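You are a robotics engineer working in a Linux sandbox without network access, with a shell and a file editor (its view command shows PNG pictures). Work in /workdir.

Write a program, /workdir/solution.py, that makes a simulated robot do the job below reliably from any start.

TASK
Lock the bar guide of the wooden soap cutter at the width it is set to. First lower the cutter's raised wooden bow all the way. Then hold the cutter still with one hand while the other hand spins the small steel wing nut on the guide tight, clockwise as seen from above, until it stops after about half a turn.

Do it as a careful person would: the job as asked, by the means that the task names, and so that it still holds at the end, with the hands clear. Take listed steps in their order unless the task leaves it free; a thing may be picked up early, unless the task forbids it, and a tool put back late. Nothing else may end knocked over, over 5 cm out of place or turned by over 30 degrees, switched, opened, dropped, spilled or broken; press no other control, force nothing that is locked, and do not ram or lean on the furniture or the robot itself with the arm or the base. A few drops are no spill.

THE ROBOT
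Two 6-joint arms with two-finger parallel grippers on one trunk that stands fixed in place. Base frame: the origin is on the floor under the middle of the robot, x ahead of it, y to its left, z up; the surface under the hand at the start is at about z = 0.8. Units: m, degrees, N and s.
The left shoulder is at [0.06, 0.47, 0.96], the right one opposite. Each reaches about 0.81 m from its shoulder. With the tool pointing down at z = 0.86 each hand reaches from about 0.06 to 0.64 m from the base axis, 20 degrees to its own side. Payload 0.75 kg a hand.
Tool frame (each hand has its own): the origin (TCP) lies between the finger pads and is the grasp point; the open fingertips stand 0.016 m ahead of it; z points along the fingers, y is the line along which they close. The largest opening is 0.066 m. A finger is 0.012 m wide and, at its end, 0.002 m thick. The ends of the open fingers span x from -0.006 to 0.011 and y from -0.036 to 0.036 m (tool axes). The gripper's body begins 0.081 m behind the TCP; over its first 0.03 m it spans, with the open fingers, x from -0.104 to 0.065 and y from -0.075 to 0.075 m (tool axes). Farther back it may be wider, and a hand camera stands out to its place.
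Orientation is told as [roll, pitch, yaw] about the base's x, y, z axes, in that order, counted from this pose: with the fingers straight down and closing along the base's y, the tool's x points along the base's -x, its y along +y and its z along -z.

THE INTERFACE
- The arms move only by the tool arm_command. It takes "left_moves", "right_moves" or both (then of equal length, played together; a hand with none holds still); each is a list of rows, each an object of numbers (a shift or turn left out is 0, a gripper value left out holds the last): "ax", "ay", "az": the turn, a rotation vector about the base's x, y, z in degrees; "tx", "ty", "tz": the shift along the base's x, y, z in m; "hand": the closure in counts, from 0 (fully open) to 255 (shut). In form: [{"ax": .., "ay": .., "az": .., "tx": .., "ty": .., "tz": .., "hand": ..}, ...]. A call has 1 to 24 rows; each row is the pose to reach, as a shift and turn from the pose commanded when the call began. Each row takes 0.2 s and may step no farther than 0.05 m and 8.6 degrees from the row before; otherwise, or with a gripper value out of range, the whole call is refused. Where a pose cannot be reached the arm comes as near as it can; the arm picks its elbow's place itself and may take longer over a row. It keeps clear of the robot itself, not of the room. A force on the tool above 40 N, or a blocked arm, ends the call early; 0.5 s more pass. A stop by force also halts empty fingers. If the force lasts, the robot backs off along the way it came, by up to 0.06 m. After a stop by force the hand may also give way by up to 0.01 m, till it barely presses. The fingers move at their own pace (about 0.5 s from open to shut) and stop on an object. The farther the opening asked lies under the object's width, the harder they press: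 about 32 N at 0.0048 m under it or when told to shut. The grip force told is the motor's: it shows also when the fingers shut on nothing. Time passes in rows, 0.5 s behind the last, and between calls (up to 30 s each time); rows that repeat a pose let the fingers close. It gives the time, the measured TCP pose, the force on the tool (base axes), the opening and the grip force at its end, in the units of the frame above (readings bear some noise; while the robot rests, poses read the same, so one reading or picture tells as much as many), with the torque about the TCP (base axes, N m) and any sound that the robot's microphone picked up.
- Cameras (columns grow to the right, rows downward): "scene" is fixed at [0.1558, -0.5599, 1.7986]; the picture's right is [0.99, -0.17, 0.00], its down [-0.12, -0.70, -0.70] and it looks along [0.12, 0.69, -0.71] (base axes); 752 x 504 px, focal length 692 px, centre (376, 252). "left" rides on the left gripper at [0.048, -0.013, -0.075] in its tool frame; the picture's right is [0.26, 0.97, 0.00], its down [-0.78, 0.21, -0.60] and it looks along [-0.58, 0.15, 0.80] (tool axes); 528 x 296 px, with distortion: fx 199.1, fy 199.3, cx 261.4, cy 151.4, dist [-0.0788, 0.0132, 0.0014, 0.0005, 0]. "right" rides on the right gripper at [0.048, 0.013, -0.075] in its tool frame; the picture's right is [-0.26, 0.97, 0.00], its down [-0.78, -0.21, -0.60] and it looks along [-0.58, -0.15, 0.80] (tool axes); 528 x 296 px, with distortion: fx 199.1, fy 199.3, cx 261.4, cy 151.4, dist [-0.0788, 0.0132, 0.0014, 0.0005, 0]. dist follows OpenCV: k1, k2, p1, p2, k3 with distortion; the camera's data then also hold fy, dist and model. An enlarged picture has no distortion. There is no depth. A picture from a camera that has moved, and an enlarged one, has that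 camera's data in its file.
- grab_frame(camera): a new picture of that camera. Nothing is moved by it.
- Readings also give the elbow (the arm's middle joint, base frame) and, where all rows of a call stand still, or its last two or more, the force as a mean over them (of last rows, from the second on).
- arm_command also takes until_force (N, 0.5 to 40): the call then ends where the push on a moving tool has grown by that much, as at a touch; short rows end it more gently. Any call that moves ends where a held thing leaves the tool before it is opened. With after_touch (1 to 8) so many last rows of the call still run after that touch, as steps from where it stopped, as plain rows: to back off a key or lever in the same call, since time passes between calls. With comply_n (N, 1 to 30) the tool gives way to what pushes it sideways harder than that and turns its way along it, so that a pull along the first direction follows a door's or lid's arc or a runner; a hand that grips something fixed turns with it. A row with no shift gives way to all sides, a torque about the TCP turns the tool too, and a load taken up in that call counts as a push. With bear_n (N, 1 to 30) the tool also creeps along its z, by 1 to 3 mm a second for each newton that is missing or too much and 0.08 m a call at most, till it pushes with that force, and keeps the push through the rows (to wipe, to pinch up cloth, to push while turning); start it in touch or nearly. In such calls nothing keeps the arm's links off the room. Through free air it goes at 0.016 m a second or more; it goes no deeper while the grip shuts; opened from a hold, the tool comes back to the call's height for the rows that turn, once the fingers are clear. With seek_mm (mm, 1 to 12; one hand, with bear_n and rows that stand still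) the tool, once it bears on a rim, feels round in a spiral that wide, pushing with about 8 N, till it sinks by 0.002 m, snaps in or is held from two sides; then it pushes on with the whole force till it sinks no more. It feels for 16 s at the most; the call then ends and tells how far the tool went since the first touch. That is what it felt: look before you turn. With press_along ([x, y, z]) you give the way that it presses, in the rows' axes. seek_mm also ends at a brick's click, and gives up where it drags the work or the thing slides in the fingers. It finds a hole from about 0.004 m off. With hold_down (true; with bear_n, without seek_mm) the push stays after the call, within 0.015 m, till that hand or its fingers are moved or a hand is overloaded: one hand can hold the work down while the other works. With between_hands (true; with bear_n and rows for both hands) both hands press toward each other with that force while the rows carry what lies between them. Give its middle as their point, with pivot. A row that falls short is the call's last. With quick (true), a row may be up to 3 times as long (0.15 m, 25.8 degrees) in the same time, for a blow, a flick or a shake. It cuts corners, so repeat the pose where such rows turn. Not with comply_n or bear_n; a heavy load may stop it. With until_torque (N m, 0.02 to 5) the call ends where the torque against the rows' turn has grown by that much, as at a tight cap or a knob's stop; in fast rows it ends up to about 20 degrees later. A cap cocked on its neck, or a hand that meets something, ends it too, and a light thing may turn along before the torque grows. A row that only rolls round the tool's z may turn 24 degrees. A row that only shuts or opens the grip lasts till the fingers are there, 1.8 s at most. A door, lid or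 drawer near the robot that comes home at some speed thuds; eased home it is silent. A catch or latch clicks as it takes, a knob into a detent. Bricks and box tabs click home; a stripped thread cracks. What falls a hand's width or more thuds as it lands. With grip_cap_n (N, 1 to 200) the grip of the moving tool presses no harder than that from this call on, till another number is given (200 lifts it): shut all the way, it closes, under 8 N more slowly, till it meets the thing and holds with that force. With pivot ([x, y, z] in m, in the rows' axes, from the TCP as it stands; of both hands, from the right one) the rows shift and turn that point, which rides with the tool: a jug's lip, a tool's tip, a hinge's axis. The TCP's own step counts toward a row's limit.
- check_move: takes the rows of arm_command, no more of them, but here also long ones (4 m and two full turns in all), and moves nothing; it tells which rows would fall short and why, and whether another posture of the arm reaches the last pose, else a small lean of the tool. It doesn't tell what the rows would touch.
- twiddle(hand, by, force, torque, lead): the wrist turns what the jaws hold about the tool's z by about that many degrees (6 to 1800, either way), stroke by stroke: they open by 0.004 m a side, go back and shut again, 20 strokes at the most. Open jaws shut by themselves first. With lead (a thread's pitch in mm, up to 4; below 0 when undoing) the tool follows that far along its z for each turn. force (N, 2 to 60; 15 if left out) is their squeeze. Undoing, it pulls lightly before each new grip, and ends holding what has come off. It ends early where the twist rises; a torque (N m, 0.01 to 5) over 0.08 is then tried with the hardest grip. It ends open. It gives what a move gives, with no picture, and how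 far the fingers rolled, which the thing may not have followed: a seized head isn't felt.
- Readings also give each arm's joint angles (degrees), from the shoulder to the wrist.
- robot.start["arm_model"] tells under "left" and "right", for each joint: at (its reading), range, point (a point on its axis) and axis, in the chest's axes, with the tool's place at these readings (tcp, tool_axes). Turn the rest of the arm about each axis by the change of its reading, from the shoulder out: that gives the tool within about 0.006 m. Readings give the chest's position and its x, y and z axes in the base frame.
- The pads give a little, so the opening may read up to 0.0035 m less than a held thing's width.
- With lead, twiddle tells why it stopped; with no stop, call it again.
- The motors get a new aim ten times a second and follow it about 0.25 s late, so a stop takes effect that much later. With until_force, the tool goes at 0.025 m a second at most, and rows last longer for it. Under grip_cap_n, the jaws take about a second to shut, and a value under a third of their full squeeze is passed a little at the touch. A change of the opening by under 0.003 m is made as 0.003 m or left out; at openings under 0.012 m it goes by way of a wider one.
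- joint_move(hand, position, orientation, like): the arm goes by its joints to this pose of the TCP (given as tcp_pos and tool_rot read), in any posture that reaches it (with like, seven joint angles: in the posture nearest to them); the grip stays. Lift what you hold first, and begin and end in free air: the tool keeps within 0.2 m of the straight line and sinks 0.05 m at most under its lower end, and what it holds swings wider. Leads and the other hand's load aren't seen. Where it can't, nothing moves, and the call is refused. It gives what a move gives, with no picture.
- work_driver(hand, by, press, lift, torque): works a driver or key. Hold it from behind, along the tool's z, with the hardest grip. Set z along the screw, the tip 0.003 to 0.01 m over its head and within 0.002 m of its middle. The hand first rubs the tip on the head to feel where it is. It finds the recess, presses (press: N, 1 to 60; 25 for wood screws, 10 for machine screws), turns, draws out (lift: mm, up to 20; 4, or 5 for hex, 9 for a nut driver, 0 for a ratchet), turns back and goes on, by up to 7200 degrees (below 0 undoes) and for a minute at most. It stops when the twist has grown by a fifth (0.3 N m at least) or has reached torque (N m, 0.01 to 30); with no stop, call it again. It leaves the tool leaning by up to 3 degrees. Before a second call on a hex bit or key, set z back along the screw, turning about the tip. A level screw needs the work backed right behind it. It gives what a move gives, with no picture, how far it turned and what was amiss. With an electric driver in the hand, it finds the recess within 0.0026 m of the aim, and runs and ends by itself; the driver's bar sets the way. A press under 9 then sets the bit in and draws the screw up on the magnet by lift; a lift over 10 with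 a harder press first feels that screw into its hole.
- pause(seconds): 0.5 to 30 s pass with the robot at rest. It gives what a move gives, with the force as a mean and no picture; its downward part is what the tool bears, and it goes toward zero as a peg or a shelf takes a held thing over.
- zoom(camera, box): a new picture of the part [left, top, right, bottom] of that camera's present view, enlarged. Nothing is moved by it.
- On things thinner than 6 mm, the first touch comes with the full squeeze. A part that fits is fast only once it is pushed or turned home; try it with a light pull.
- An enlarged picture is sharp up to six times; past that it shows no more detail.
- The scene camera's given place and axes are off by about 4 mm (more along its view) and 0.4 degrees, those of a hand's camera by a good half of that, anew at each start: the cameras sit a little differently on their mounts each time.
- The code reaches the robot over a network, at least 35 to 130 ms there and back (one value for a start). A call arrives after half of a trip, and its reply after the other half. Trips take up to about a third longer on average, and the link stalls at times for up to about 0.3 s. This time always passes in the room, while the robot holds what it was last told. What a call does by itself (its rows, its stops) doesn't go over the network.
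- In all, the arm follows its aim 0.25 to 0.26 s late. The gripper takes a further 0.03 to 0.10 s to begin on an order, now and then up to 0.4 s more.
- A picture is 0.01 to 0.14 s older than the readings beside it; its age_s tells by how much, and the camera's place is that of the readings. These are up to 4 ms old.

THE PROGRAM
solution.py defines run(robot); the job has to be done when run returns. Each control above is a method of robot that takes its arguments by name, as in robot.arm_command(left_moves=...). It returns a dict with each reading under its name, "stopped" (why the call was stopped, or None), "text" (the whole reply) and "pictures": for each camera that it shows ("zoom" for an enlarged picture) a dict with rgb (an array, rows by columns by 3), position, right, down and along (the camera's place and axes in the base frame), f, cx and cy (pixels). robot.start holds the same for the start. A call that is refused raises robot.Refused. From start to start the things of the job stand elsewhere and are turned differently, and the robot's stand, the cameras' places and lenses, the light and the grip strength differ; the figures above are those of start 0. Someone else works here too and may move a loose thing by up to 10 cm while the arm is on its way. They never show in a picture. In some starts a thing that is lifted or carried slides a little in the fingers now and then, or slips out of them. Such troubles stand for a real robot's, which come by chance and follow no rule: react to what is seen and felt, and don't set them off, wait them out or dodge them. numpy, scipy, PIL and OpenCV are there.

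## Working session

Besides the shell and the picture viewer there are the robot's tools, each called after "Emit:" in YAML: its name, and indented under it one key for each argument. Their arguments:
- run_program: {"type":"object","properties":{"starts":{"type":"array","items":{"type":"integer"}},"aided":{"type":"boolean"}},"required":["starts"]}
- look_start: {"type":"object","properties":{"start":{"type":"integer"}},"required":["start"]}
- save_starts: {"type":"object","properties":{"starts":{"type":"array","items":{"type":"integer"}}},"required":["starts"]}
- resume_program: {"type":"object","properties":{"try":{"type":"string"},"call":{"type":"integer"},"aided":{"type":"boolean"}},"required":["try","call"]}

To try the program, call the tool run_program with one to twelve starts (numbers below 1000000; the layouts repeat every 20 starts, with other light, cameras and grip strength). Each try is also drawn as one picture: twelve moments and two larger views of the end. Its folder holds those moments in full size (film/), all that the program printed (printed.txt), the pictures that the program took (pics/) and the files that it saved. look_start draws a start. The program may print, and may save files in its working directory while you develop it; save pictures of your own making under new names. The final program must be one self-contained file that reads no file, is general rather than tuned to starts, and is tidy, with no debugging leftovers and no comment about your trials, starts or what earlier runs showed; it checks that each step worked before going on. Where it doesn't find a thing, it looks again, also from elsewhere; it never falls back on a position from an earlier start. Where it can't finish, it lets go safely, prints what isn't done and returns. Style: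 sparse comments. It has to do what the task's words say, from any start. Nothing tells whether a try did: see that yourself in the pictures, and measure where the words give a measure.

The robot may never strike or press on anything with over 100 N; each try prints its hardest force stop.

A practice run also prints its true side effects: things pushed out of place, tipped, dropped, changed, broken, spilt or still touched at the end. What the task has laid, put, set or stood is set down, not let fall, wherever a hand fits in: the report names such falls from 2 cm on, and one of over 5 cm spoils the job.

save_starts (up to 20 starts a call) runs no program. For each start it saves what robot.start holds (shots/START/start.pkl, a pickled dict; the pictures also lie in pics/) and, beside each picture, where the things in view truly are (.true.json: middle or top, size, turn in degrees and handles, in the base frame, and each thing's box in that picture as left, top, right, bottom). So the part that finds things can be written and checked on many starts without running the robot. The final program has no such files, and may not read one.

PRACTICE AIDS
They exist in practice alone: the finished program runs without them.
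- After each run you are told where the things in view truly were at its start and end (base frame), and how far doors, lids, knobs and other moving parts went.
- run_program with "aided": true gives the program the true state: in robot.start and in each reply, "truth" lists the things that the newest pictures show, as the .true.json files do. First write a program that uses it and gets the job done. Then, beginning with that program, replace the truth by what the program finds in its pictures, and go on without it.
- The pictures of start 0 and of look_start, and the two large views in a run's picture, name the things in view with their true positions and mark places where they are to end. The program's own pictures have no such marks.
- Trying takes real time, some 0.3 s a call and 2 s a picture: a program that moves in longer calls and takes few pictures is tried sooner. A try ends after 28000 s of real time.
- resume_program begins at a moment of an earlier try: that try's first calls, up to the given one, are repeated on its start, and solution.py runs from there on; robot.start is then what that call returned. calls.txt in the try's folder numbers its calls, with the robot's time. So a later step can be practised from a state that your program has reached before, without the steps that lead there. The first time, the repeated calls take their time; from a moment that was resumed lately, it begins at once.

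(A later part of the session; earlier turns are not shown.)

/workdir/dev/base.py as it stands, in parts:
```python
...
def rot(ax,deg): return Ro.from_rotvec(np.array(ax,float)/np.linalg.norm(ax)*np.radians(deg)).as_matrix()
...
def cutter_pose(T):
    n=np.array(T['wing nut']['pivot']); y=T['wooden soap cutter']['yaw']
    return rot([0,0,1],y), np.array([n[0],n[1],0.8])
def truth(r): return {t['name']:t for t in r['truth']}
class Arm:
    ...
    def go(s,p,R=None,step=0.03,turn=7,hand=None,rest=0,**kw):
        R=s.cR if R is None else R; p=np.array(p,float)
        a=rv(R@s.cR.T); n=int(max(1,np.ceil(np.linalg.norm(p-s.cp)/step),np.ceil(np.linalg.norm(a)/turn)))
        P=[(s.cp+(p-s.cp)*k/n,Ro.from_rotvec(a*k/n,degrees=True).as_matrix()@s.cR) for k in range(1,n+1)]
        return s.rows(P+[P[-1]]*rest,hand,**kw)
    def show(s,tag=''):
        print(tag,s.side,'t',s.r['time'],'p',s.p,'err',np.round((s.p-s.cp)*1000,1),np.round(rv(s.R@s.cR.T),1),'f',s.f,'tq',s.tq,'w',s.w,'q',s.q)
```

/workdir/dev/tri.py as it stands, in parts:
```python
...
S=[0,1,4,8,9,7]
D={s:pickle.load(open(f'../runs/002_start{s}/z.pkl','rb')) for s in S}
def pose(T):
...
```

```bash
cd /workdir; cut -c1-220 runs/003_start7/printed.txt | head -60; grep -v "^left_\|^right_" runs/003_start9/printed.txt | cut -c1-120 | head -40; python3 -c "
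import pickle
from PIL import Image
for s in (7,9):
    o,T=pickle.load(open(f'runs/003_start{s}/z.pkl','rb'))
    print([(x[0],x[1]['rgb'].shape) for x in o])
    im=Image.new('RGB',(528*3,296*3))
    for i,k in enumerate([0,1,2,3,6,8,10,12,13]):
        im.paste(Image.fromarray(o[k][1]['rgb']).resize((528,296)),(528*(i%3),296*(i//3)))
    im.save(f'pics/h{s}.png')
    Image.fromarray(o[-1][1]['rgb']).save(f'pics/hs{s}.png')
"
```

```text
top right t 1.6 p [ 0.3853 -0.0609  1.0627] err [-2.8 -1.   2.7] [-0.  -0.1  0.6] f [-14.1 -17.3 -10. ] tq [ 0.29 -0.11  0.05] w 0.066 q [ 51.6  44.    0.   20.8   0.  115.2  66.9]
time: 1.6
left_tcp_pos: [0.3047, 0.1825, 1.1274]
left_tool_rot: [0.5, 0.2, 0.0]
left_wrist_force: [-4.5, 5.1, -7.5]
left_torque: [-0.36, -0.19, -0.03]
left_grip_width: 0.066
left_grasp_force: 0.0
left_joint angles: [49.7, 5.6, 0.0, 70.0, -0.2, 105.0, 49.6]
left_elbow: [0.117, 0.4019, 1.2529]
right_tcp_pos: [0.3853, -0.0609, 1.0627]
right_tool_rot: [0.0, -0.1, -15.4]
right_wrist_force: [-14.1, -17.3, -10.0]
right_torque: [0.29, -0.11, 0.05]
right_grip_width: 0.066
right_grasp_force: 0.1
right_joint angles: [51.6, 44.0, 0.0, 20.8, 0.0, 115.2, 66.9]
right_elbow: [0.2159, -0.273, 1.135]
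right joints allow a turn about the tool's z of: [100.0, -240.0]
chest position: [0.0, -0.0, 0.9599]
chest axes: [[1.0, 0.0, 0.0], [0.0, 1.0, 0.0], [0.0, 0.0, 1.0]]
dict_keys(['stopped', 'text', 'time', 'left_tcp_pos', 'left_tool_rot', 'left_wrist_force', 'left_torque', 'left_grip_width', 'left_grasp_force', 'left_joint angles', 'left_elbow', 'right_tcp_pos', 'right_tool_rot', 'righ
mid right t 3.1 p [ 0.3862 -0.0352  0.9476] err [ 0.2 -5.2 -2.4] [-0.1 -0.1  0.1] f [10.2 12.1  5.4] tq [-0.24  0.21  0.05] w 0.066 q [53.2 41.7  0.  47.8 -0.1 90.7 69.1]
low right t 4.6 p [ 0.3861 -0.0344  0.9185] err [ 0.1 -4.4  3.5] [ 0.4 -0.4  0.1] f [12.5 14.3 11.2] tq [ 0.72 -0.06  0.12] w 0.066 q [53.2 41.5  0.  53.6 -0.1 84.4 69. ]
[2, 0, 0] right t 5.5 p [ 0.3861 -0.0345  0.9185] err [-1.9 -4.5  3.5] [ 0.4 -0.4  0.2] f [ -7.8 -11.5   1.9] tq [ 0.91 -0.36  0.07] w 0.066 q [53.2 41.5  0.  53.6 -0.1 84.3 68.9]
[2, 0, 0] right t 6.3 p [ 0.3863 -0.0346  0.9187] err [-3.7 -4.6  3.7] [ 0.3 -0.4  0.3] f [-18.6 -26.6  -2.2] tq [ 0.88 -0.38  0.15] w 0.066 q [53.2 41.6  0.  53.4 -0.1 84.6 68.8]
[2, 0, 0] right t 7.1 p [ 0.388  -0.0341  0.9189] err [-4.  -4.1  3.9] [ 0.2 -0.3  0.8] f [-19.6 -26.5  -2. ] tq [ 0.84 -0.51  0.21] w 0.066 q [53.1 42.1  0.  52.5 -0.1 85.1 68.2]
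[2, 0, 0] right t 7.9 p [ 0.3905 -0.0345  0.9157] err [-3.5 -4.5  0.7] [-0.  -0.1  0.3] f [-17.  -22.1  -3.4] tq [ 0.18 -0.07  0.07] w 0.066 q [52.8 42.7  0.  51.9 -0.1 85.3 68.5]
[-2, 0, 0] right t 8.7 p [ 0.3906 -0.0344  0.9156] err [-1.4 -4.4  0.6] [-0.  -0.1  0.3] f [ -6.9 -10.4   1. ] tq [ 0.23 -0.05  0.1 ] w 0.066 q [52.8 42.8  0.  51.9 -0.1 85.3 68.5]
[-2, 0, 0] right t 9.5 p [ 0.3902 -0.0346  0.9139] err [ 0.2 -4.6 -1.1] [-0.  -0.1 -0.1] f [ 9.3 10.4  6.2] tq [0.06 0.23 0.03] w 0.066 q [52.9 42.8  0.  52.2 -0.1 85.  68.9]
[-2, 0, 0] right t 10.4 p [ 0.3898 -0.0345  0.9133] err [ 1.8 -4.5 -1.7] [-0.1 -0.1 -0.2] f [10.8 13.9  6.4] tq [-0.25  0.34  0.06] w 0.066 q [52.9 42.8  0.  52.3 -0.1 84.9 69.1]
[-2, 0, 0] right t 11.2 p [ 0.3881 -0.0354  0.91  ] err [ 2.1 -5.4 -5. ] [-0.4  0.1 -0.3] f [13.7 13.5  5.6] tq [0.2  0.26 0.02] w 0.066 q [53.  42.8  0.  53.  -0.1 84.6 69.3]
[-2, 0, 0] right t 12.0 p [ 0.3856 -0.0363  0.906 ] err [ 1.6 -6.3 -9. ] [-0.7  0.4 -0.2] f [15.2 17.6  4. ] tq [0.11 0.24 0.03] w 0.066 q [53.2 42.7  0.  53.8 -0.1 84.3 69.4]
[0, 2, 0] right t 12.8 p [ 0.3855 -0.0363  0.906 ] err [ 1.5 -8.3 -9. ] [-0.7  0.3 -0.3] f [-3.  -8.4 -3.3] tq [ 0.37 -0.01 -0.01] w 0.066 q [53.2 42.7  0.  53.9 -0.1 84.3 69.5]
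[0, 2, 0] right t 13.6 p [ 0.3852 -0.0362  0.9072] err [  1.2 -10.2  -7.8] [-1.   0.3 -0.6] f [-13.5 -22.9  -6.3] tq [ 0.52 -0.1  -0.02] w 0.066 q [53.3 42.7  0.  53.6 -0.2 84.6 69.8]
[0, 2, 0] right t 14.5 p [ 0.3857 -0.0338  0.912 ] err [ 1.7 -9.8 -3. ] [-0.6 -0.  -0.5] f [-18.4 -28.6  -6.5] tq [ 0.55 -0.24  0.09] w 0.066 q [53.4 42.8  0.  52.6 -0.3 85.1 69.9]
[0, 2, 0] right t 15.3 p [ 0.3861 -0.0325  0.9126] err [  2.1 -10.5  -2.4] [-0.5 -0.1 -0.5] f [-17.6 -28.5  -6.2] tq [ 0.71 -0.2   0.05] w 0.066 q [53.4 43.   0.  52.  -0.3 85.3 69.9]
[0, -2, 0] right t 16.1 p [ 0.3861 -0.0324  0.9126] err [ 2.1 -8.4 -2.4] [-0.5 -0.1 -0.5] f [ 2.4 -1.1  3.3] tq [ 0.34  0.17 -0.02] w 0.066 q [53.4 43.   0.  52.  -0.3 85.3 69.9]
[0, -2, 0] right t 16.9 p [ 0.3862 -0.0324  0.9126] err [ 2.2 -6.4 -2.4] [-0.4 -0.1 -0.5] f [12.6 12.9  7.3] tq [0.36 0.12 0.01] w 0.066 q [53.4 43.   0.  52.  -0.3 85.3 69.9]
[0, -2, 0] right t 17.7 p [ 0.3844 -0.033   0.9074] err [ 0.4 -5.  -7.6] [-0.7  0.2 -0.4] f [14.3 18.1  3.3] tq [-0.38  0.18 -0.03] w 0.066 q [53.5 43.   0.  53.  -0.2 84.7 69.9]
[0, -2, 0] right t 18.4 p [ 0.3828 -0.0338  0.9047] err [ -1.2  -3.8 -10.3] [-0.9  0.4 -0.3] f [15.8 22.3  2.9] tq [-0.34  0.13 -0.07] w 0.066 q [53.6 43.   0.  53.6 -0.2 84.4 69.9]
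[0, 0, 2] right t 19.2 p [ 0.3821 -0.0344  0.903 ] err [ -1.9  -4.4 -14. ] [-1.1  0.5 -0.2] f [ 6.8  9.1 -2.3] tq [ 0.1  -0.19 -0.02] w 0.066 q [53.6 43.   0.  54.  -0.2 84.3 69.8]
[0, 0, 2] right t 20.1 p [ 0.3817 -0.0349  0.9032] err [ -2.3  -4.9 -15.8] [-1.3  0.6 -0.2] f [ 2.   1.7 -5.4] tq [ 0.2  -0.28  0.  ] w 0.066 q [53.6 42.9  0.  54.  -0.2 84.5 69.8]
[0, 0, 2] right t 20.8 p [ 0.3817 -0.0351  0.9035] err [ -2.3  -5.1 -17.5] [-1.3  0.6 -0.2] f [ 6.7  8.  -4. ] tq [ 0.25 -0.31 -0.04] w 0.066 q [53.6 42.9  0.  53.9 -0.2 84.5 69.8]
[0, 0, 2] right t 21.6 p [ 0.3809 -0.0361  0.9046] err [ -3.1  -6.1 -18.4] [-1.5  0.9 -0.2] f [-5.5 -6.3 -7.9] tq [ 0.24 -0.33 -0.06] w 0.066 q [53.6 42.9  0.  53.8 -0.2 85.1 69.8]
[0, 0, 2] right t 22.4 p [ 0.3806 -0.0363  0.906 ] err [ -3.4  -6.3 -19. ] [-1.6  0.9 -0.2] f [-3.7 -7.3 -8. ] tq [ 0.24 -0.32 -0.03] w 0.066 q [53.6 42.9  0.  53.5 -0.2 85.4 69.8]
[0, 0, -2] right t 23.2 p [ 0.3806 -0.0361  0.9064] err [ -3.4  -6.1 -16.6] [-1.6  0.9 -0.2] f [ 4.5  4.8 -3.2] tq [-0.18  0.   -0.02] w 0.066 q [53.6 42.9  0.  53.5 -0.2 85.5 69.8]
[0, 0, -2] right t 24.0 p [ 0.3811 -0.0359  0.9068] err [ -2.9  -5.9 -14.2] [-1.5  0.7 -0.2] f [ 8.  11.1 -1.5] tq [-0.31  0.18 -0.02] w 0.066 q [53.6 42.8  0.  53.5 -0.2 85.3 69.8]
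[0, 0, -2] right t 24.8 p [ 0.3817 -0.0346  0.9067] err [ -2.3  -4.6 -12.3] [-1.2  0.6 -0.2] f [ 8.9 11.5  1.1] tq [-0.35  0.16 -0.03] w 0.066 q [53.6 42.8  0.  53.5 -0.2 84.9 69.8]
[0, 0, -2] right t 25.6 p [ 0.3821 -0.0341  0.906 ] err [ -1.9  -4.1 -11. ] [-0.9  0.4 -0.2] f [14.8 20.4  2.2] tq [-0.37  0.16 -0.07] w 0.066 q [53.6 42.8  0.  53.7 -0.2 84.5 69.8]
[0, 0, -2] right t 26.4 p [ 0.3824 -0.0336  0.9057] err [-1.6 -3.6 -9.3] [-0.8  0.3 -0.2] f [12.6 18.   2.7] tq [-0.38  0.17 -0.02] w 0.066 q [53.6 42.8  0.  53.8 -0.2 84.3 69.8]
pause right t 29.0 p [ 0.3821 -0.0337  0.9055] err [-1.9 -3.7 -9.5] [-0.8  0.3 -0.2] f [10.9 14.3  2.3] tq [-0.27  0.11 -0.02] w 0.066 q [53.6 42.8  0.  53.9 -0.2 84.2 69.8]
h100 right t 30.9 p [ 0.3814 -0.0349  0.9183] err [ -2.6  -4.9 -16.7] [-1.5  0.7 -0.1] f [ 5.6  6.7 -3.8] tq [0.03 0.09 0.02] w 0.04 q [53.6 42.7  0.  51.5 -0.2 87.4 69.7]
h170 right t 32.1 p [ 0.3814 -0.0347  0.9187] err [ -2.6  -4.7 -16.3] [-1.4  0.7 -0.1] f [ 8.2 11.4 -0.8] tq [-0.21  0.29 -0.02] w 0.022 q [53.6 42.7  0.  51.5 -0.2 87.4 69.7]
h220 right t 33.3 p [ 0.3814 -0.0347  0.919 ] err [ -2.6  -4.7 -16. ] [-1.4  0.7 -0.1] f [ 8.1 10.6 -0.9] tq [-0.2   0.27 -0.02] w 0.01 q [53.6 42.6  0.  51.5 -0.2 87.4 69.7]
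h255 right t 34.4 p [ 0.3814 -0.035   0.9219] err [ -2.6  -5.  -13.1] [-1.4  0.7 -0.1] f [ -7.9 -10.5  -7. ] tq [ 0.34 -0.18 -0.02] w 0.0 q [53.6 42.6  0.  51.  -0.2 87.9 69.7]
{'stopped': None, 'text': 'right hand would fall short: row 1 (row 1: the arm is stretched; short by 0.239 m and 0.0 degrees; no clear posture reaches the last pose from here)', 'right hand would fall short': 'row 1 (row
top left t 1.6 p [0.3967 0.1095 1.0615] err [-4.4  2.6  1.5] [-0.2  0.4  0.2] f [-15.3  15.6  -8.8] tq [0.38 0.27 0.03] 
time: 1.6
left joints allow a turn about the tool's z of: [190.0, -150.0]
chest position: [0.0, 0.0001, 0.9599]
chest axes: [[1.0, 0.0, 0.0], [0.0, 1.0, 0.0], [0.0, 0.0, 1.0]]
dict_keys(['stopped', 'text', 'time', 'left_tcp_pos', 'left_tool_rot', 'left_wrist_force', 'left_torque', 'left_grip_wid
mid left t 3.2 p [0.3982 0.0801 0.9552] err [-0.8  3.1  5.2] [-0.8 -0.1 -0. ] f [ 3.4 -1.4  4.8] tq [ 0.32  0.19 -0.05] 
low left t 4.9 p [0.3978 0.0802 0.9201] err [-1.2  3.2  5.1] [-0.8 -0.1 -0.1] f [ 3.1 -1.9  6.5] tq [ 0.36  0.2  -0.04] 
[2, 0, 0] left t 6.1 p [0.3975 0.0805 0.9163] err [-3.5  3.5  1.3] [-0.5  0.1 -0.1] f [-12.6  14.4  -2.3] tq [-0.09 -0.1
[2, 0, 0] left t 7.0 p [0.3989 0.0798 0.9164] err [-4.1  2.8  1.4] [-0.6  0.1 -0. ] f [-14.5  14.9  -3.3] tq [-0.31 -0.3
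[2, 0, 0] left t 7.9 p [0.4008 0.08   0.9153] err [-4.2  3.   0.3] [-0.5  0.1  0.1] f [-14.5  15.8  -2.4] tq [-0.31 -0.3
[2, 0, 0] left t 8.7 p [0.4028 0.0803 0.915 ] err [-4.2  3.3  0. ] [-0.5  0.1  0.1] f [-15.4  15.3  -3.4] tq [-0.31 -0.3
[-2, 0, 0] left t 9.6 p [0.4029 0.0804 0.9151] err [-2.1  3.4  0.1] [-0.5  0.1  0.1] f [-5.2  6.3  0.9] tq [-0.17 -0.18 
[-2, 0, 0] left t 10.5 p [0.4022 0.0802 0.9146] err [-0.8  3.2 -0.4] [-0.5  0.2  0.1] f [ 5.7 -5.7  4.1] tq [0.12 0.05 0
[-2, 0, 0] left t 11.4 p [0.3992 0.0805 0.9111] err [-1.8  3.5 -3.9] [-0.1  0.5  0. ] f [ 8.3 -8.2  4.3] tq [ 0.36  0.26
[-2, 0, 0] left t 12.3 p [0.3973 0.0809 0.9092] err [-1.7  3.9 -5.8] [0.1 0.7 0. ] f [ 10.8 -10.3   2.9] tq [ 0.32  0.25
[-2, 0, 0] left t 13.1 p [0.3954 0.0808 0.9079] err [-1.6  3.8 -7.1] [ 0.3  1.  -0.1] f [  9.7 -10.6   1. ] tq [ 0.23  0
[0, 2, 0] left t 14.0 p [0.3941 0.0818 0.9063] err [-2.9  2.8 -8.7] [ 0.6  1.1 -0.1] f [ 11.  -13.8   2.3] tq [ 0.41  0.
[0, 2, 0] left t 14.9 p [0.3935 0.0841 0.9021] err [ -3.5   3.1 -12.9] [ 0.8  1.4 -0. ] f [ 13.5 -16.6   1.1] tq [ 0.37 
[0, 2, 0] left t 15.7 p [0.3931 0.0859 0.8998] err [ -3.9   2.9 -15.2] [ 1.   1.5 -0. ] f [ 15.2 -17.6   0.4] tq [0.41 0
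[0, 2, 0] left t 16.6 p [0.3927 0.088  0.8992] err [ -4.3   3.  -15.8] [1.1 1.6 0.1] f [ 14.6 -18.4  -0.8] tq [0.39 0.2 
[0, -2, 0] left t 17.5 p [0.3927 0.0881 0.8994] err [ -4.3   5.1 -15.6] [1.1 1.6 0.1] f [ 4.7 -5.  -3.6] tq [ 0.09 -0.03
[0, -2, 0] left t 18.3 p [0.394  0.0865 0.9012] err [ -3.    5.5 -13.8] [0.8 1.4 0.1] f [-4.4  5.  -6.1] tq [-0.18 -0.26
[0, -2, 0] left t 19.2 p [0.3939 0.0845 0.9034] err [ -3.1   5.5 -11.6] [ 0.6  1.1 -0.1] f [-5.1  7.8 -5.2] tq [-0.31 -0
[0, -2, 0] left t 20.1 p [0.3944 0.0825 0.9062] err [-2.6  5.5 -8.8] [ 0.3  1.  -0.1] f [-7.   9.3 -4.2] tq [-0.27 -0.37
[0, 0, 2] left t 21.0 p [0.3943 0.0825 0.9075] err [-2.7  5.5 -9.5] [ 0.4  1.  -0.1] f [-6.8  8.4 -5.3] tq [-0.28 -0.3  
[0, 0, 2] left t 21.9 p [0.3938 0.0829 0.9086] err [ -3.2   5.9 -10.4] [ 0.5  1.1 -0.1] f [-6.1  8.6 -5.5] tq [-0.26 -0.
[0, 0, 2] left t 22.8 p [0.3943 0.082  0.9115] err [-2.7  5.  -9.5] [ 0.4  1.  -0.1] f [-6.   9.  -5.7] tq [-0.29 -0.36 
[0, 0, 2] left t 23.6 p [0.3945 0.0818 0.9128] err [ -2.5   4.8 -10.2] [ 0.4  1.  -0.1] f [-5.8  8.4 -6. ] tq [-0.32 -0.
[0, 0, 2] left t 24.5 p [0.3947 0.0817 0.9145] err [ -2.3   4.7 -10.5] [ 0.4  1.  -0.1] f [-6.6  8.7 -6.1] tq [-0.29 -0.
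[0, 0, -2] left t 25.3 p [0.3947 0.0815 0.9149] err [-2.3  4.5 -8.1] [ 0.4  1.  -0.1] f [-0.7  2.5 -2.2] tq [ 0.09 -0.01
[0, 0, -2] left t 26.2 p [0.3949 0.081  0.9149] err [-2.1  4.  -6.1] [ 0.3  0.9 -0.1] f [ 10.3 -10.1   3.4] tq [ 0.38  0
[0, 0, -2] left t 27.1 p [0.3954 0.0803 0.9145] err [-1.6  3.3 -4.5] [ 0.1  0.7 -0.1] f [ 8.3 -8.9  3.8] tq [ 0.36  0.25
[0, 0, -2] left t 27.9 p [0.3951 0.0804 0.9131] err [-1.9  3.4 -3.9] [ 0.1  0.7 -0.1] f [ 7.2 -9.6  4. ] tq [ 0.41  0.26
[0, 0, -2] left t 28.8 p [0.395  0.0807 0.9118] err [-2.   3.7 -3.2] [ 0.1  0.7 -0.1] f [ 7.7 -7.5  4.1] tq [ 0.41  0.26
pause left t 31.5 p [0.3948 0.0809 0.9114] err [-2.2  3.9 -3.6] [ 0.1  0.7 -0.1] f [ 5.9 -6.7  3.3] tq [0.28 0.2  0.01] 
h100 left t 33.8 p [0.3946 0.0813 0.9227] err [ -2.4   4.3 -12.3] [ 0.6  1.3 -0.1] f [  9.7 -11.1   0.6] tq [0.41 0.19 0
h170 left t 35.2 p [0.3945 0.0812 0.9228] err [ -2.5   4.2 -12.2] [ 0.6  1.3 -0.1] f [  9.9 -10.4   1.1] tq [0.39 0.17 0
h220 left t 36.5 p [0.3944 0.0811 0.923 ] err [ -2.6   4.1 -12. ] [ 0.5  1.3 -0.1] f [  9.8 -10.7   0. ] tq [ 0.35  0.19
h255 left t 37.9 p [0.3939 0.0815 0.9242] err [ -3.1   4.5 -10.8] [ 0.6  1.4 -0.1] f [-6.6  6.3 -5.7] tq [-0.24 -0.36 -0
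[('a', (296, 528, 3)), ('b', (296, 528, 3)), ('c', (296, 528, 3)), ('cz', (296, 528, 3)), ('d', (296, 528, 3)), ('dz', (296, 528, 3)), ('h100', (296, 528, 3)), ('h100z', (296, 528, 3)), ('h170', (296, 528, 3)), ('h170z', (296, 528, 3)), ('h220', (296, 528, 3)), ('h220z', (296, 528, 3)), ('h255', (296, 528, 3)), ('h255z', (296, 528, 3)), ('scene', (504, 752, 3))]
[('a', (296, 528, 3)), ('b', (296, 528, 3)), ('c', (296, 528, 3)), ('cz', (296, 528, 3)), ('d', (296, 528, 3)), ('dz', (296, 528, 3)), ('h100', (296, 528, 3)), ('h100z', (296, 528, 3)), ('h170', (296, 528, 3)), ('h170z', (296, 528, 3)), ('h220', (296, 528, 3)), ('h220z', (296, 528, 3)), ('h255', (296, 528, 3)), ('h255z', (296, 528, 3)), ('scene', (504, 752, 3))]
```

View /workdir/pics/h7.png

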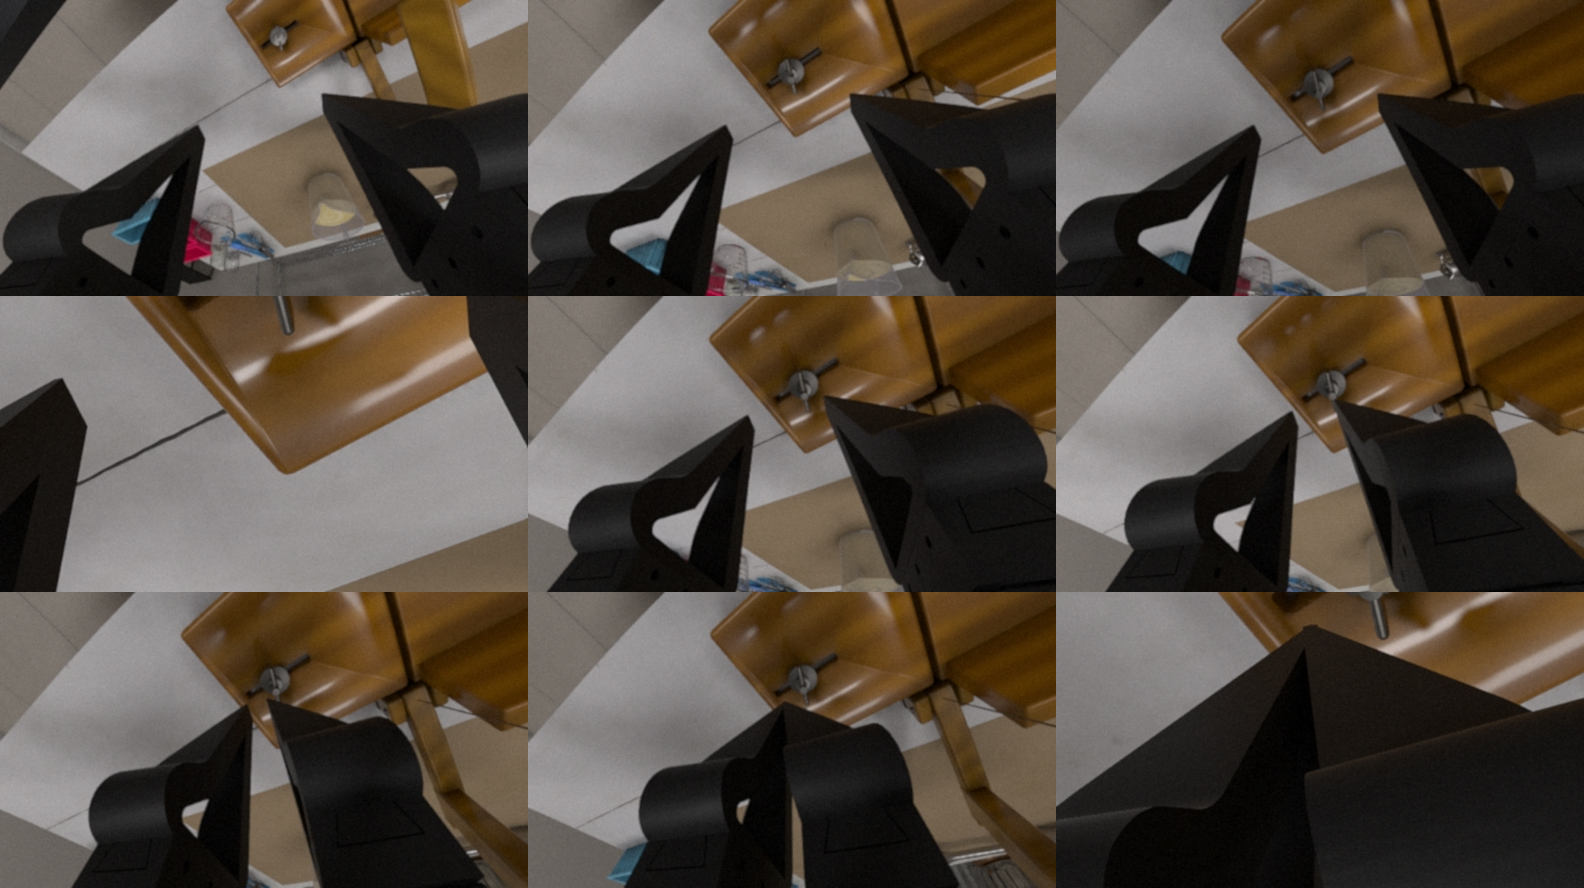

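View /workdir/runs/003_start7/film.png

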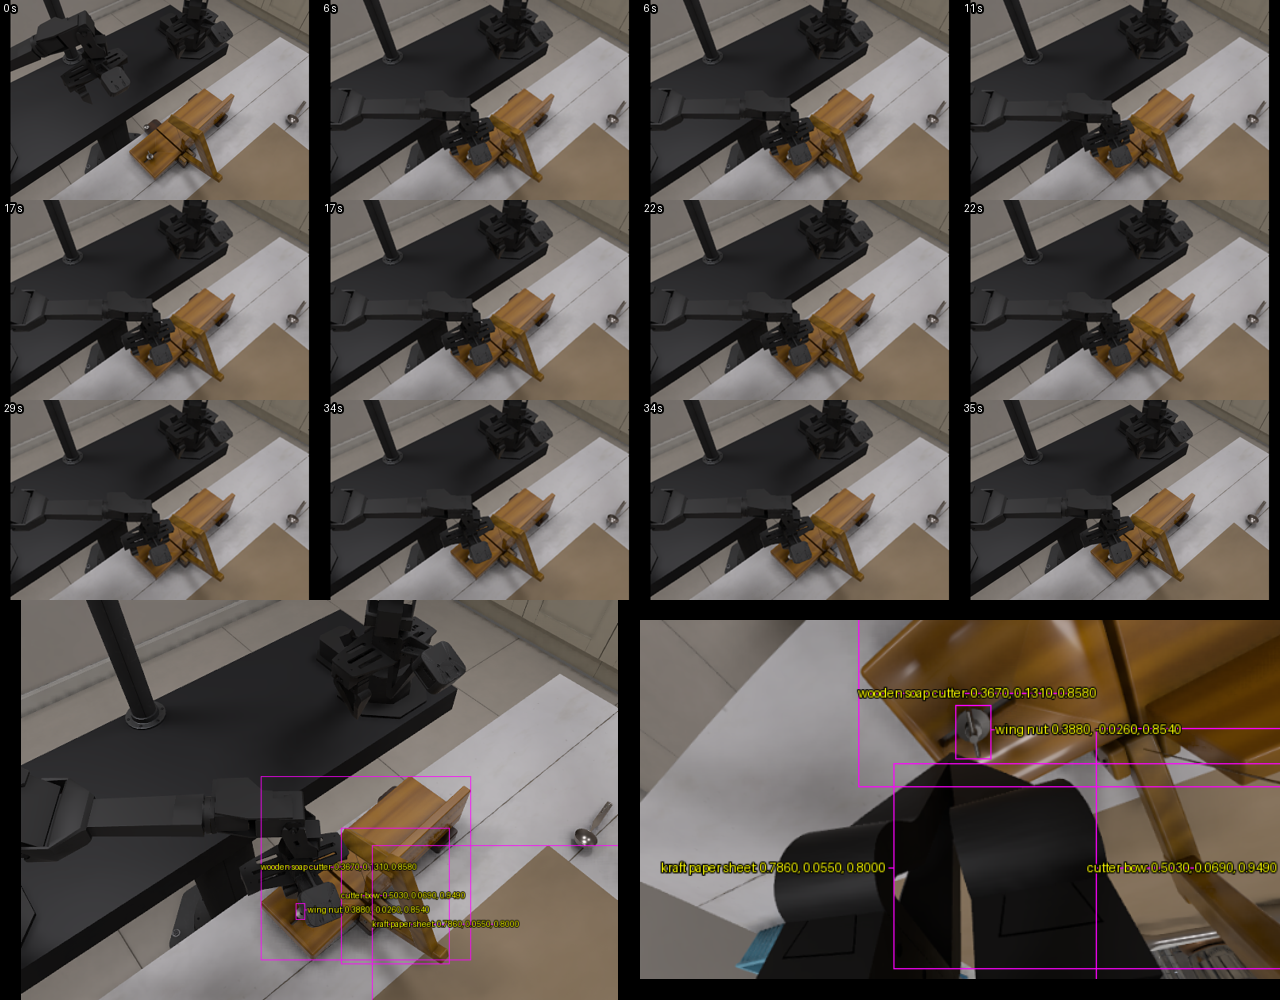

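```bash
cd /workdir; cat > solution.py <<'EOF'
import sys; sys.path.insert(0,'/workdir/dev')
from base import *
def run(robot):
    T=truth(robot.start)
    A=Arm(robot,'left')
    out=[]
    c=robot.start['pictures']['scene']
    def shot(tag):
        d=A.p-A.R[:,2]*0.09-c['position']
        u=c['cx']+c['f']*(d@c['right'])/(d@c['along']); v=c['cy']+c['f']*(d@c['down'])/(d@c['along'])
        w=c['f']*0.19/(d@c['along']); h=w*504/752
        r=robot.zoom(camera='scene',box=[int(max(0,u-w)),int(max(0,v-h)),int(min(752,u+w)),int(min(504,v+h))]); out.append((tag,r['pictures']['zoom'],A.p,A.R,A.w))
    B=Arm(robot,'right'); B.go([0.3,-0.47,1.15])
    p=np.array([0.36,0.33,0.95])
    A.go([0.36,0.33,1.12])
    v=p-c['position']; v/=np.linalg.norm(v)
    z=np.array([0,0,-1.])-v*(-v[2]); z/=np.linalg.norm(z)
    print(v,z)
    y=np.cross(z,v); R=np.stack([v,y,z],1)
    if R[0,0]>0: R=R@rot([0,0,1],180)
    A.go([0.36,0.33,1.0],R)
    for k in (0,45,90,-45,-90):
        A.go(A.cp,R@rot([0,0,1],k)); A.show(str(k)); shot(str(k))
    A.go(A.cp,R,hand=255);A.go(A.cp,R,hand=255); shot('shut')
    pickle.dump((out,T),open('z.pkl','wb'))
EOF
```

```text
(no output)
```

Emit:
run_program:
  starts: [9]
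  aided: true

```text
start 9: the program ran to its end; ended at 25 s after 16 calls; force stops 0; side effects: none; picture: runs/004_start9/film.png
truly, at the start (base frame, m): cutter bow middle [0.27, 0.0, 0.948], turned to 68.0 degrees (shut 0.0, open 68.0); wooden soap cutter middle [0.395, -0.082, 0.858], turned 86.0 degrees; wing nut middle [0.399, 0.077, 0.854], turned to 180.0 degrees (shut 0.0, open 360.0)
truly, at the end (base frame, m): cutter bow middle [0.27, 0.0, 0.948], turned to 68.0 degrees (shut 0.0, open 68.0); wooden soap cutter middle [0.395, -0.082, 0.858], turned 86.0 degrees; wing nut middle [0.399, 0.077, 0.854], turned to 180.0 degrees (shut 0.0, open 360.0); steel measuring tablespoon middle [0.592, 0.539, 0.804], turned -82.0 degrees; lavender oil bottle middle [0.7, 0.485, 0.842], turned -80.0 degrees; silicone loaf mould middle [0.598, -0.563, 0.835], turned -89.0 degrees
truly, parts that move: cutter bow turns from 0 (shut) to 68 (open) degrees: 68 at the start, 68 to 68 on the way, 68 at the end; wing nut turns from 0 (shut) to 360 (open) degrees: 180 at the start, 180 to 180 on the way, 180 at the end
[-0.6942 -0.1363 -0.7067] [ 0.6935  0.1362 -0.7075]
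0 left t 8.4 p [0.3591 0.3332 1.0016] err [-0.9  3.2  1.6] [ 0.3  0.4 -0.4] f [ 5.7 -5.7  2.9] tq [0.2  0.21 0.31] w 0.0661 q [ 45.4 -19.8   0.  133.1 -49.3  50.4  83.1]
45 left t 10.9 p [0.3574 0.3318 0.9993] err [-2.6  1.8 -0.7] [-0.2  1.1 -0.7] f [ 2.7 -4.1 -3.6] tq [ 0.03 -0.05 -0.02] w 0.0661 q [ 45.4 -19.8   0.  133.2 -48.5  50.   37.6]
90 left t 13.1 p [0.3567 0.3328 1.0004] err [-3.3  2.8  0.4] [-0.   1.7 -0.3] f [-2.9  3.8 -5.4] tq [-0.21 -0.15 -0.24] w 0.0661 q [ 45.2 -19.9   0.  132.7 -47.5  50.7  -8.3]
-45 left t 17.9 p [0.3581 0.3315 1.0031] err [-1.9  1.5  3.1] [ 0.4 -0.3 -0.4] f [ 3.8 -1.5  0. ] tq [-0.38 -0.01 -0.27] w 0.0661 q [ 46.2 -19.9   0.  133.2 -50.5  50.8 129.5]
-90 left t 20.3 p [0.3569 0.3333 1.0036] err [-3.1  3.3  3.6] [ 0.9 -0.5  0.4] f [-7.6  6.5 -3.4] tq [-0.14 -0.16 -0.23] w 0.0661 q [ 46.7 -19.9   0.  133.2 -50.9  52.  175.4]
```

```bash
cd /workdir; python3 -c "
import pickle,numpy as np,cv2,glob
from PIL import Image
o,T=pickle.load(open(sorted(glob.glob('runs/*_start9/z.pkl'))[-1],'rb'))
im=Image.new('RGB',(752*3,1008))
for i,(tag,c,p,R,w) in enumerate(o):
    g=(255*(c['rgb']/255.)**0.55).astype(np.uint8).copy()
    def pr(q):
        d=p+R@np.array(q)-c['position']; return (int(c['cx']+c['f']*(d@c['right'])/(d@c['along'])),int(c['cy']+c['f']*(d@c['down'])/(d@c['along'])))
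    ax=1 if tag in('0','shut') else 0
    if tag in('0','shut','90','-90'):
      for a in range(-100,101,20):
        q=[0,0,0.02];q[ax]=a/1000;r=list(q);r[2]=-0.2
        cv2.line(g,pr(q),pr(r),(255,0,0) if a==0 else (0,255,255),1); cv2.putText(g,str(a),pr(q),0,0.4,(255,0,0))
      for z in range(-200,21,20):
        q=[0,0,z/1000];q[ax]=-0.1;r=list(q);r[ax]=0.1
        cv2.line(g,pr(q),pr(r),(255,0,0) if z==0 else (0,255,255),1); cv2.putText(g,str(z),pr(r),0,0.4,(255,0,0))
    im.paste(Image.fromarray(g),(752*(i%3),504*(i//3)))
im.save('pics/hand.png')
"
```

```text
(no output)
```

View /workdir/pics/hand.png

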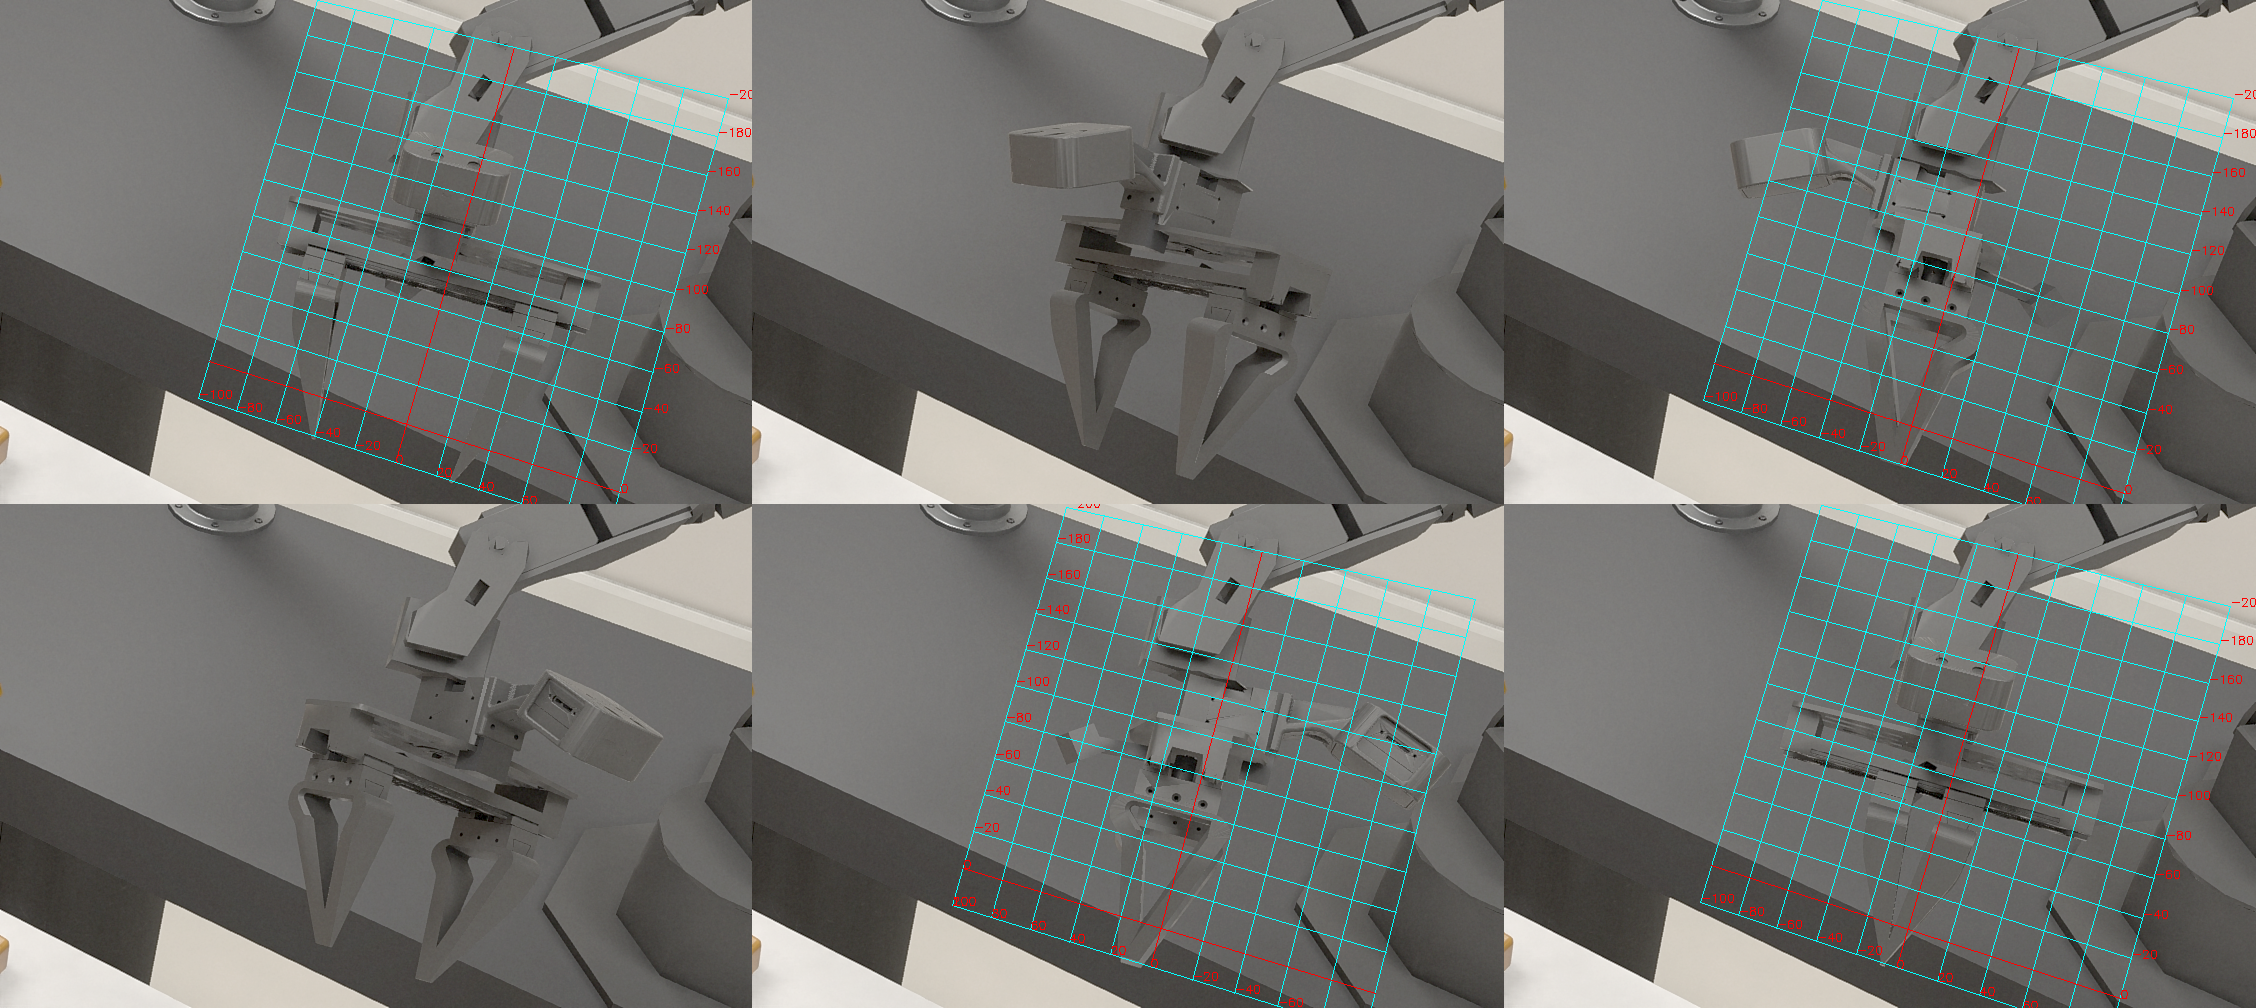

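```bash
cd /workdir/dev; cat > mfit.py <<'EOF'
from base import *
import cv2
from scipy.optimize import least_squares
from scipy.ndimage import map_coordinates, gaussian_filter1d
from PIL import Image
S=[0,1,4,8,9,7]
D={s:pickle.load(open(f'../runs/002_start{s}/z.pkl','rb')) for s in S}
B0=np.array([
[-354.5,-91,-62.5,62.5,20,46],[-354.5,-93,48,62.5,40,116],[-85,38,-62.5,62.5,20,46],
[-125,-62,-114,97,0,20],[-335,-280,-80,85,0,20],[-112,-102,68,93,20,52],[-76,-65,68,93,20,52],
[-10,10,-8,5,-8,142],[-1,16,-184,6,79,111],[-11,11,-173,-160,-16,95]],float)/1000
bow=np.array([0]*7+[1]*3,bool)
piv=np.array([-0.089,0.081,0.04]); Rb=rot([1,0,0],-68)
RAD=0.002
def tow(i,P): return P@Rb.T+piv if bow[i] else P
def tol(i,P): return (P-piv)@Rb if bow[i] else P
def hit(B,P,eye,skip):
    out=np.zeros(len(P),bool)
    for j,b in enumerate(B):
        if j==skip: continue
        p=tol(j,P); d=tol(j,eye)-p
        t1=(b[0::2]-p)/d; t2=(b[1::2]-p)/d
        lo=np.minimum(t1,t2).max(1); hi=np.maximum(t1,t2).min(1)
        out|=(hi>np.maximum(lo,0))
    return out
def samples(B,eye):
    L=[]
    for i,b in enumerate(B):
        e=tol(i,eye)
        for a in range(3):
            u,v=(a+1)%3,(a+2)%3
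            for su in (0,1):
                for sv in (0,1):
                    fu=(e[u]-b[2*u+su])*(2*su-1)>0; fv=(e[v]-b[2*v+sv])*(2*sv-1)>0
                    if fu==fv: continue
                    m=0.016 if i in(3,4) and a<2 else 0.004
                    if i in (3,4) and a==2: continue
                    ln=b[2*a+1]-b[2*a]-2*m
                    n=max(2,int(ln/0.005))
                    for t in np.linspace(m,m+ln,n)/(ln+2*m):
                        L.append((i,a,u,su,v,sv,t))
    return np.array(L)
def pts(B,L,eye):
    I=L[:,:6].astype(int); k=np.arange(len(L)); i,a,u,su,v,sv=I.T
    P=np.zeros((len(L),3)); Dr=P.copy(); O=P.copy()
    P[k,a]=B[i,2*a]+L[:,6]*(B[i,2*a+1]-B[i,2*a]); P[k,u]=B[i,2*u+su]; P[k,v]=B[i,2*v+sv]
    Dr[k,a]=1; O[k,u]=2*su-1; O[k,v]=2*sv-1
    P-=RAD*O
    m=bow[i]; P[m]=P[m]@Rb.T+piv; Dr[m]=Dr[m]@Rb.T; O[m]=O[m]@Rb.T
    N=np.cross(Dr,P-eye); N/=np.linalg.norm(N,axis=1)[:,None]; N*=np.sign((N*O).sum(1))[:,None]
    return P+RAD*N,N
def proj(c,W):
    d=W-c['position']; z=d@c['along']
    return np.stack([c['cx']+c['f']*(d@c['right'])/z,c['cy']+c['f']*(d@c['down'])/z],-1)
C=np.array([[-0.3,-3.9,9.4,-4.8,1.3,-1.8],[-1,-3.3,-1.6,-3.6,0.1,-13.2],[-1.5,-1.9,-5.1,-6.2,.3,7.5],[-5.6,-.4,-6.3,-4,-1.2,1],[15.9,-1.6,8.8,-3.3,-1.5,-3.5],[4.7,-5.4,0,-.2,-6.1,6.9]])/1000
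def pose(s,C):
    R,t=cutter_pose(D[s][1]); e=C[S.index(s)]
    return Ro.from_rotvec(e[3:]).as_matrix()@R,t+e[:3]
B=B0.copy()
z0={0:(406,174),1:(1118-752,220),4:(1875-1504,224),8:(359,686-504),9:(1063-752,683-504),7:(1866-1504,764-504)}
for it,rng in enumerate([0.008,0.006,0.004,0.003,0.002,0.002]):
    obs=[]
    for s in S:
        R,t=pose(s,C)
        for k in (1,2,3):
            c=D[s][0][k]; eye=(c['position']-t)@R
            L=samples(B,eye); P,N=pts(B,L,eye)
            ok=np.ones(len(L),bool)
            for i in range(len(B)):
                m=L[:,0]==i; ok[m]=~hit(B,P[m],eye,i)
            L,P,N=L[ok],P[ok],N[ok]
            off=np.linspace(-rng-0.001,rng+0.001,41)
            U=proj(c,(P[:,None]+off[None,:,None]*N[:,None])@R.T+t)
            ok=((U>2)&(U<[749,501])).all((1,2)); L,P,N,U=L[ok],P[ok],N[ok],U[ok]
            im=np.log(cv2.GaussianBlur(c['rgb'].astype(np.float32),(0,0),0.8)+12)
            pr=np.stack([map_coordinates(im[...,j],[U[...,1]-.5,U[...,0]-.5],order=1) for j in range(3)],-1)
            g=gaussian_filter1d(pr,max(0.6,0.0004/(off[1]-off[0])),axis=1,order=1,mode='nearest')/(off[1]-off[0])/1000
            sc=np.abs(g[...,0]-g[...,2])+0.3*np.linalg.norm(g,axis=2)
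            j=sc.argmax(1); kk=np.arange(len(j)); ok=(j>1)&(j<39)&(sc[kk,j]>0.15)
            n=U[:,-1]-U[:,0]; ln=np.linalg.norm(n,axis=1); n=n/ln[:,None]*((off[-1]-off[0])/ln)[:,None]
            obs.append((s,k,L[ok],U[kk,j][ok],n[ok],eye))
    def res(x):
        Bx=x[:B.size].reshape(B.shape)/1000; Cx=x[B.size:-1].reshape(-1,6)/1000; r=[]
        for s,k,L,U,n,eye in obs:
            R,t=pose(s,Cx); P,N=pts(Bx,L,eye)
            r.append(((proj(D[s][0][k],P@R.T+t)-U)*n).sum(1)*1000)
        for s in S:
            R,t=pose(s,Cx); r.append((proj(D[s][0][0],R@[0,0,x[-1]/1000]+t)-z0[s])*0.12*3)
        r+=[(Bx-B0).ravel()*100,Cx[:,:3].ravel()/0.012,Cx[:,3:].ravel()/0.014,np.ones(30)*(Bx[1,5]-0.116)*1e3,np.ones(30)*(Bx[1,0]-Bx[0,0])*1e3,np.ones(30)*(Bx[1,3]-Bx[0,3])*1e3,np.ones(30)*(Bx[2,5]-0.046)*1e3]
        return np.concatenate(r)
    x=least_squares(res,np.r_[B.ravel()*1000,C.ravel()*1000,69.4],loss='cauchy',f_scale=0.5 if it>1 else 1.5,max_nfev=12).x
    B=x[:B.size].reshape(B.shape)/1000; C=x[B.size:-1].reshape(-1,6)/1000
    print(it,np.median(np.abs(res(x))),x[-1])
print(np.round(B*1000,1)); print(np.round(C*1000,1))
pickle.dump((B,C),open('mfit.pkl','wb'))
im=Image.new('RGB',(752*3,1008))
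for q,s in enumerate(S):
    R,t=pose(s,C); c=D[s][0][3]; eye=(c['position']-t)@R; g=c['rgb'].copy()
    L=samples(B,eye); P,N=pts(B,L,eye)
    for i in range(len(B)):
        m=L[:,0]==i; ok=~hit(B,P[m],eye,i)
        for u in proj(c,P[m][ok]@R.T+t): cv2.circle(g,(int(u[0]),int(u[1])),1,(0,255,255),-1)
    im.paste(Image.fromarray(g),(752*(q%3),504*(q//3)))
im.save('../pics/fit.png')
EOF
time python3 mfit.py
```

```text
0 0.6841731434322492 68.08439187276834
1 0.6732061940360277 70.81849377944188
2 0.6031402515604332 70.36459682069427
3 0.5516815226521637 55.24078835965976
4 0.495995881410283 823.278956182195
5 0.4974902895476293 82.40972861076726
[[-331.7  -65.8  -70.9   59.9   25.6   45.5]
 [-331.8  -73.6   44.8   60.2  113.   116. ]
 [ -12.7   57.9  -70.6   54.3   25.4   46. ]
 [-105.4  -49.4 -119.4  415.6    0.7   18.4]
 [-312.1 -245.4  -91.3   83.     9.2   16.3]
 [ -90.3  -82.7   71.8   89.2   -4.3   44.7]
 [ -56.4  -47.2   59.9   88.2   33.3   45.3]
 [  11.5   30.3   -4.6   14.2  -18.3  132.3]
 [  15.8   33.1 -172.6    8.9   85.7  117.8]
 [   5.6   31.8 -161.7 -155.1  -12.1   97.6]]
[[ 13.8  24.1  -1.7  15.5 -90.4   0.1]
 [-10.  -25.3   3.7 -27.1  77.5   1.1]
 [  3.7  29.6 -23.8  13.9 -29.1   1. ]
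 [-15.6 -20.5  -7.  -35.4  64.3  31. ]
 [  0.6 -25.1   2.8 -10.   66.2   6.6]
 [  5.3  21.1  -9.7  15.  -34.2  -2.7]]
real	0m21.974s
user	0m27.850s
sys	0m0.196s
```

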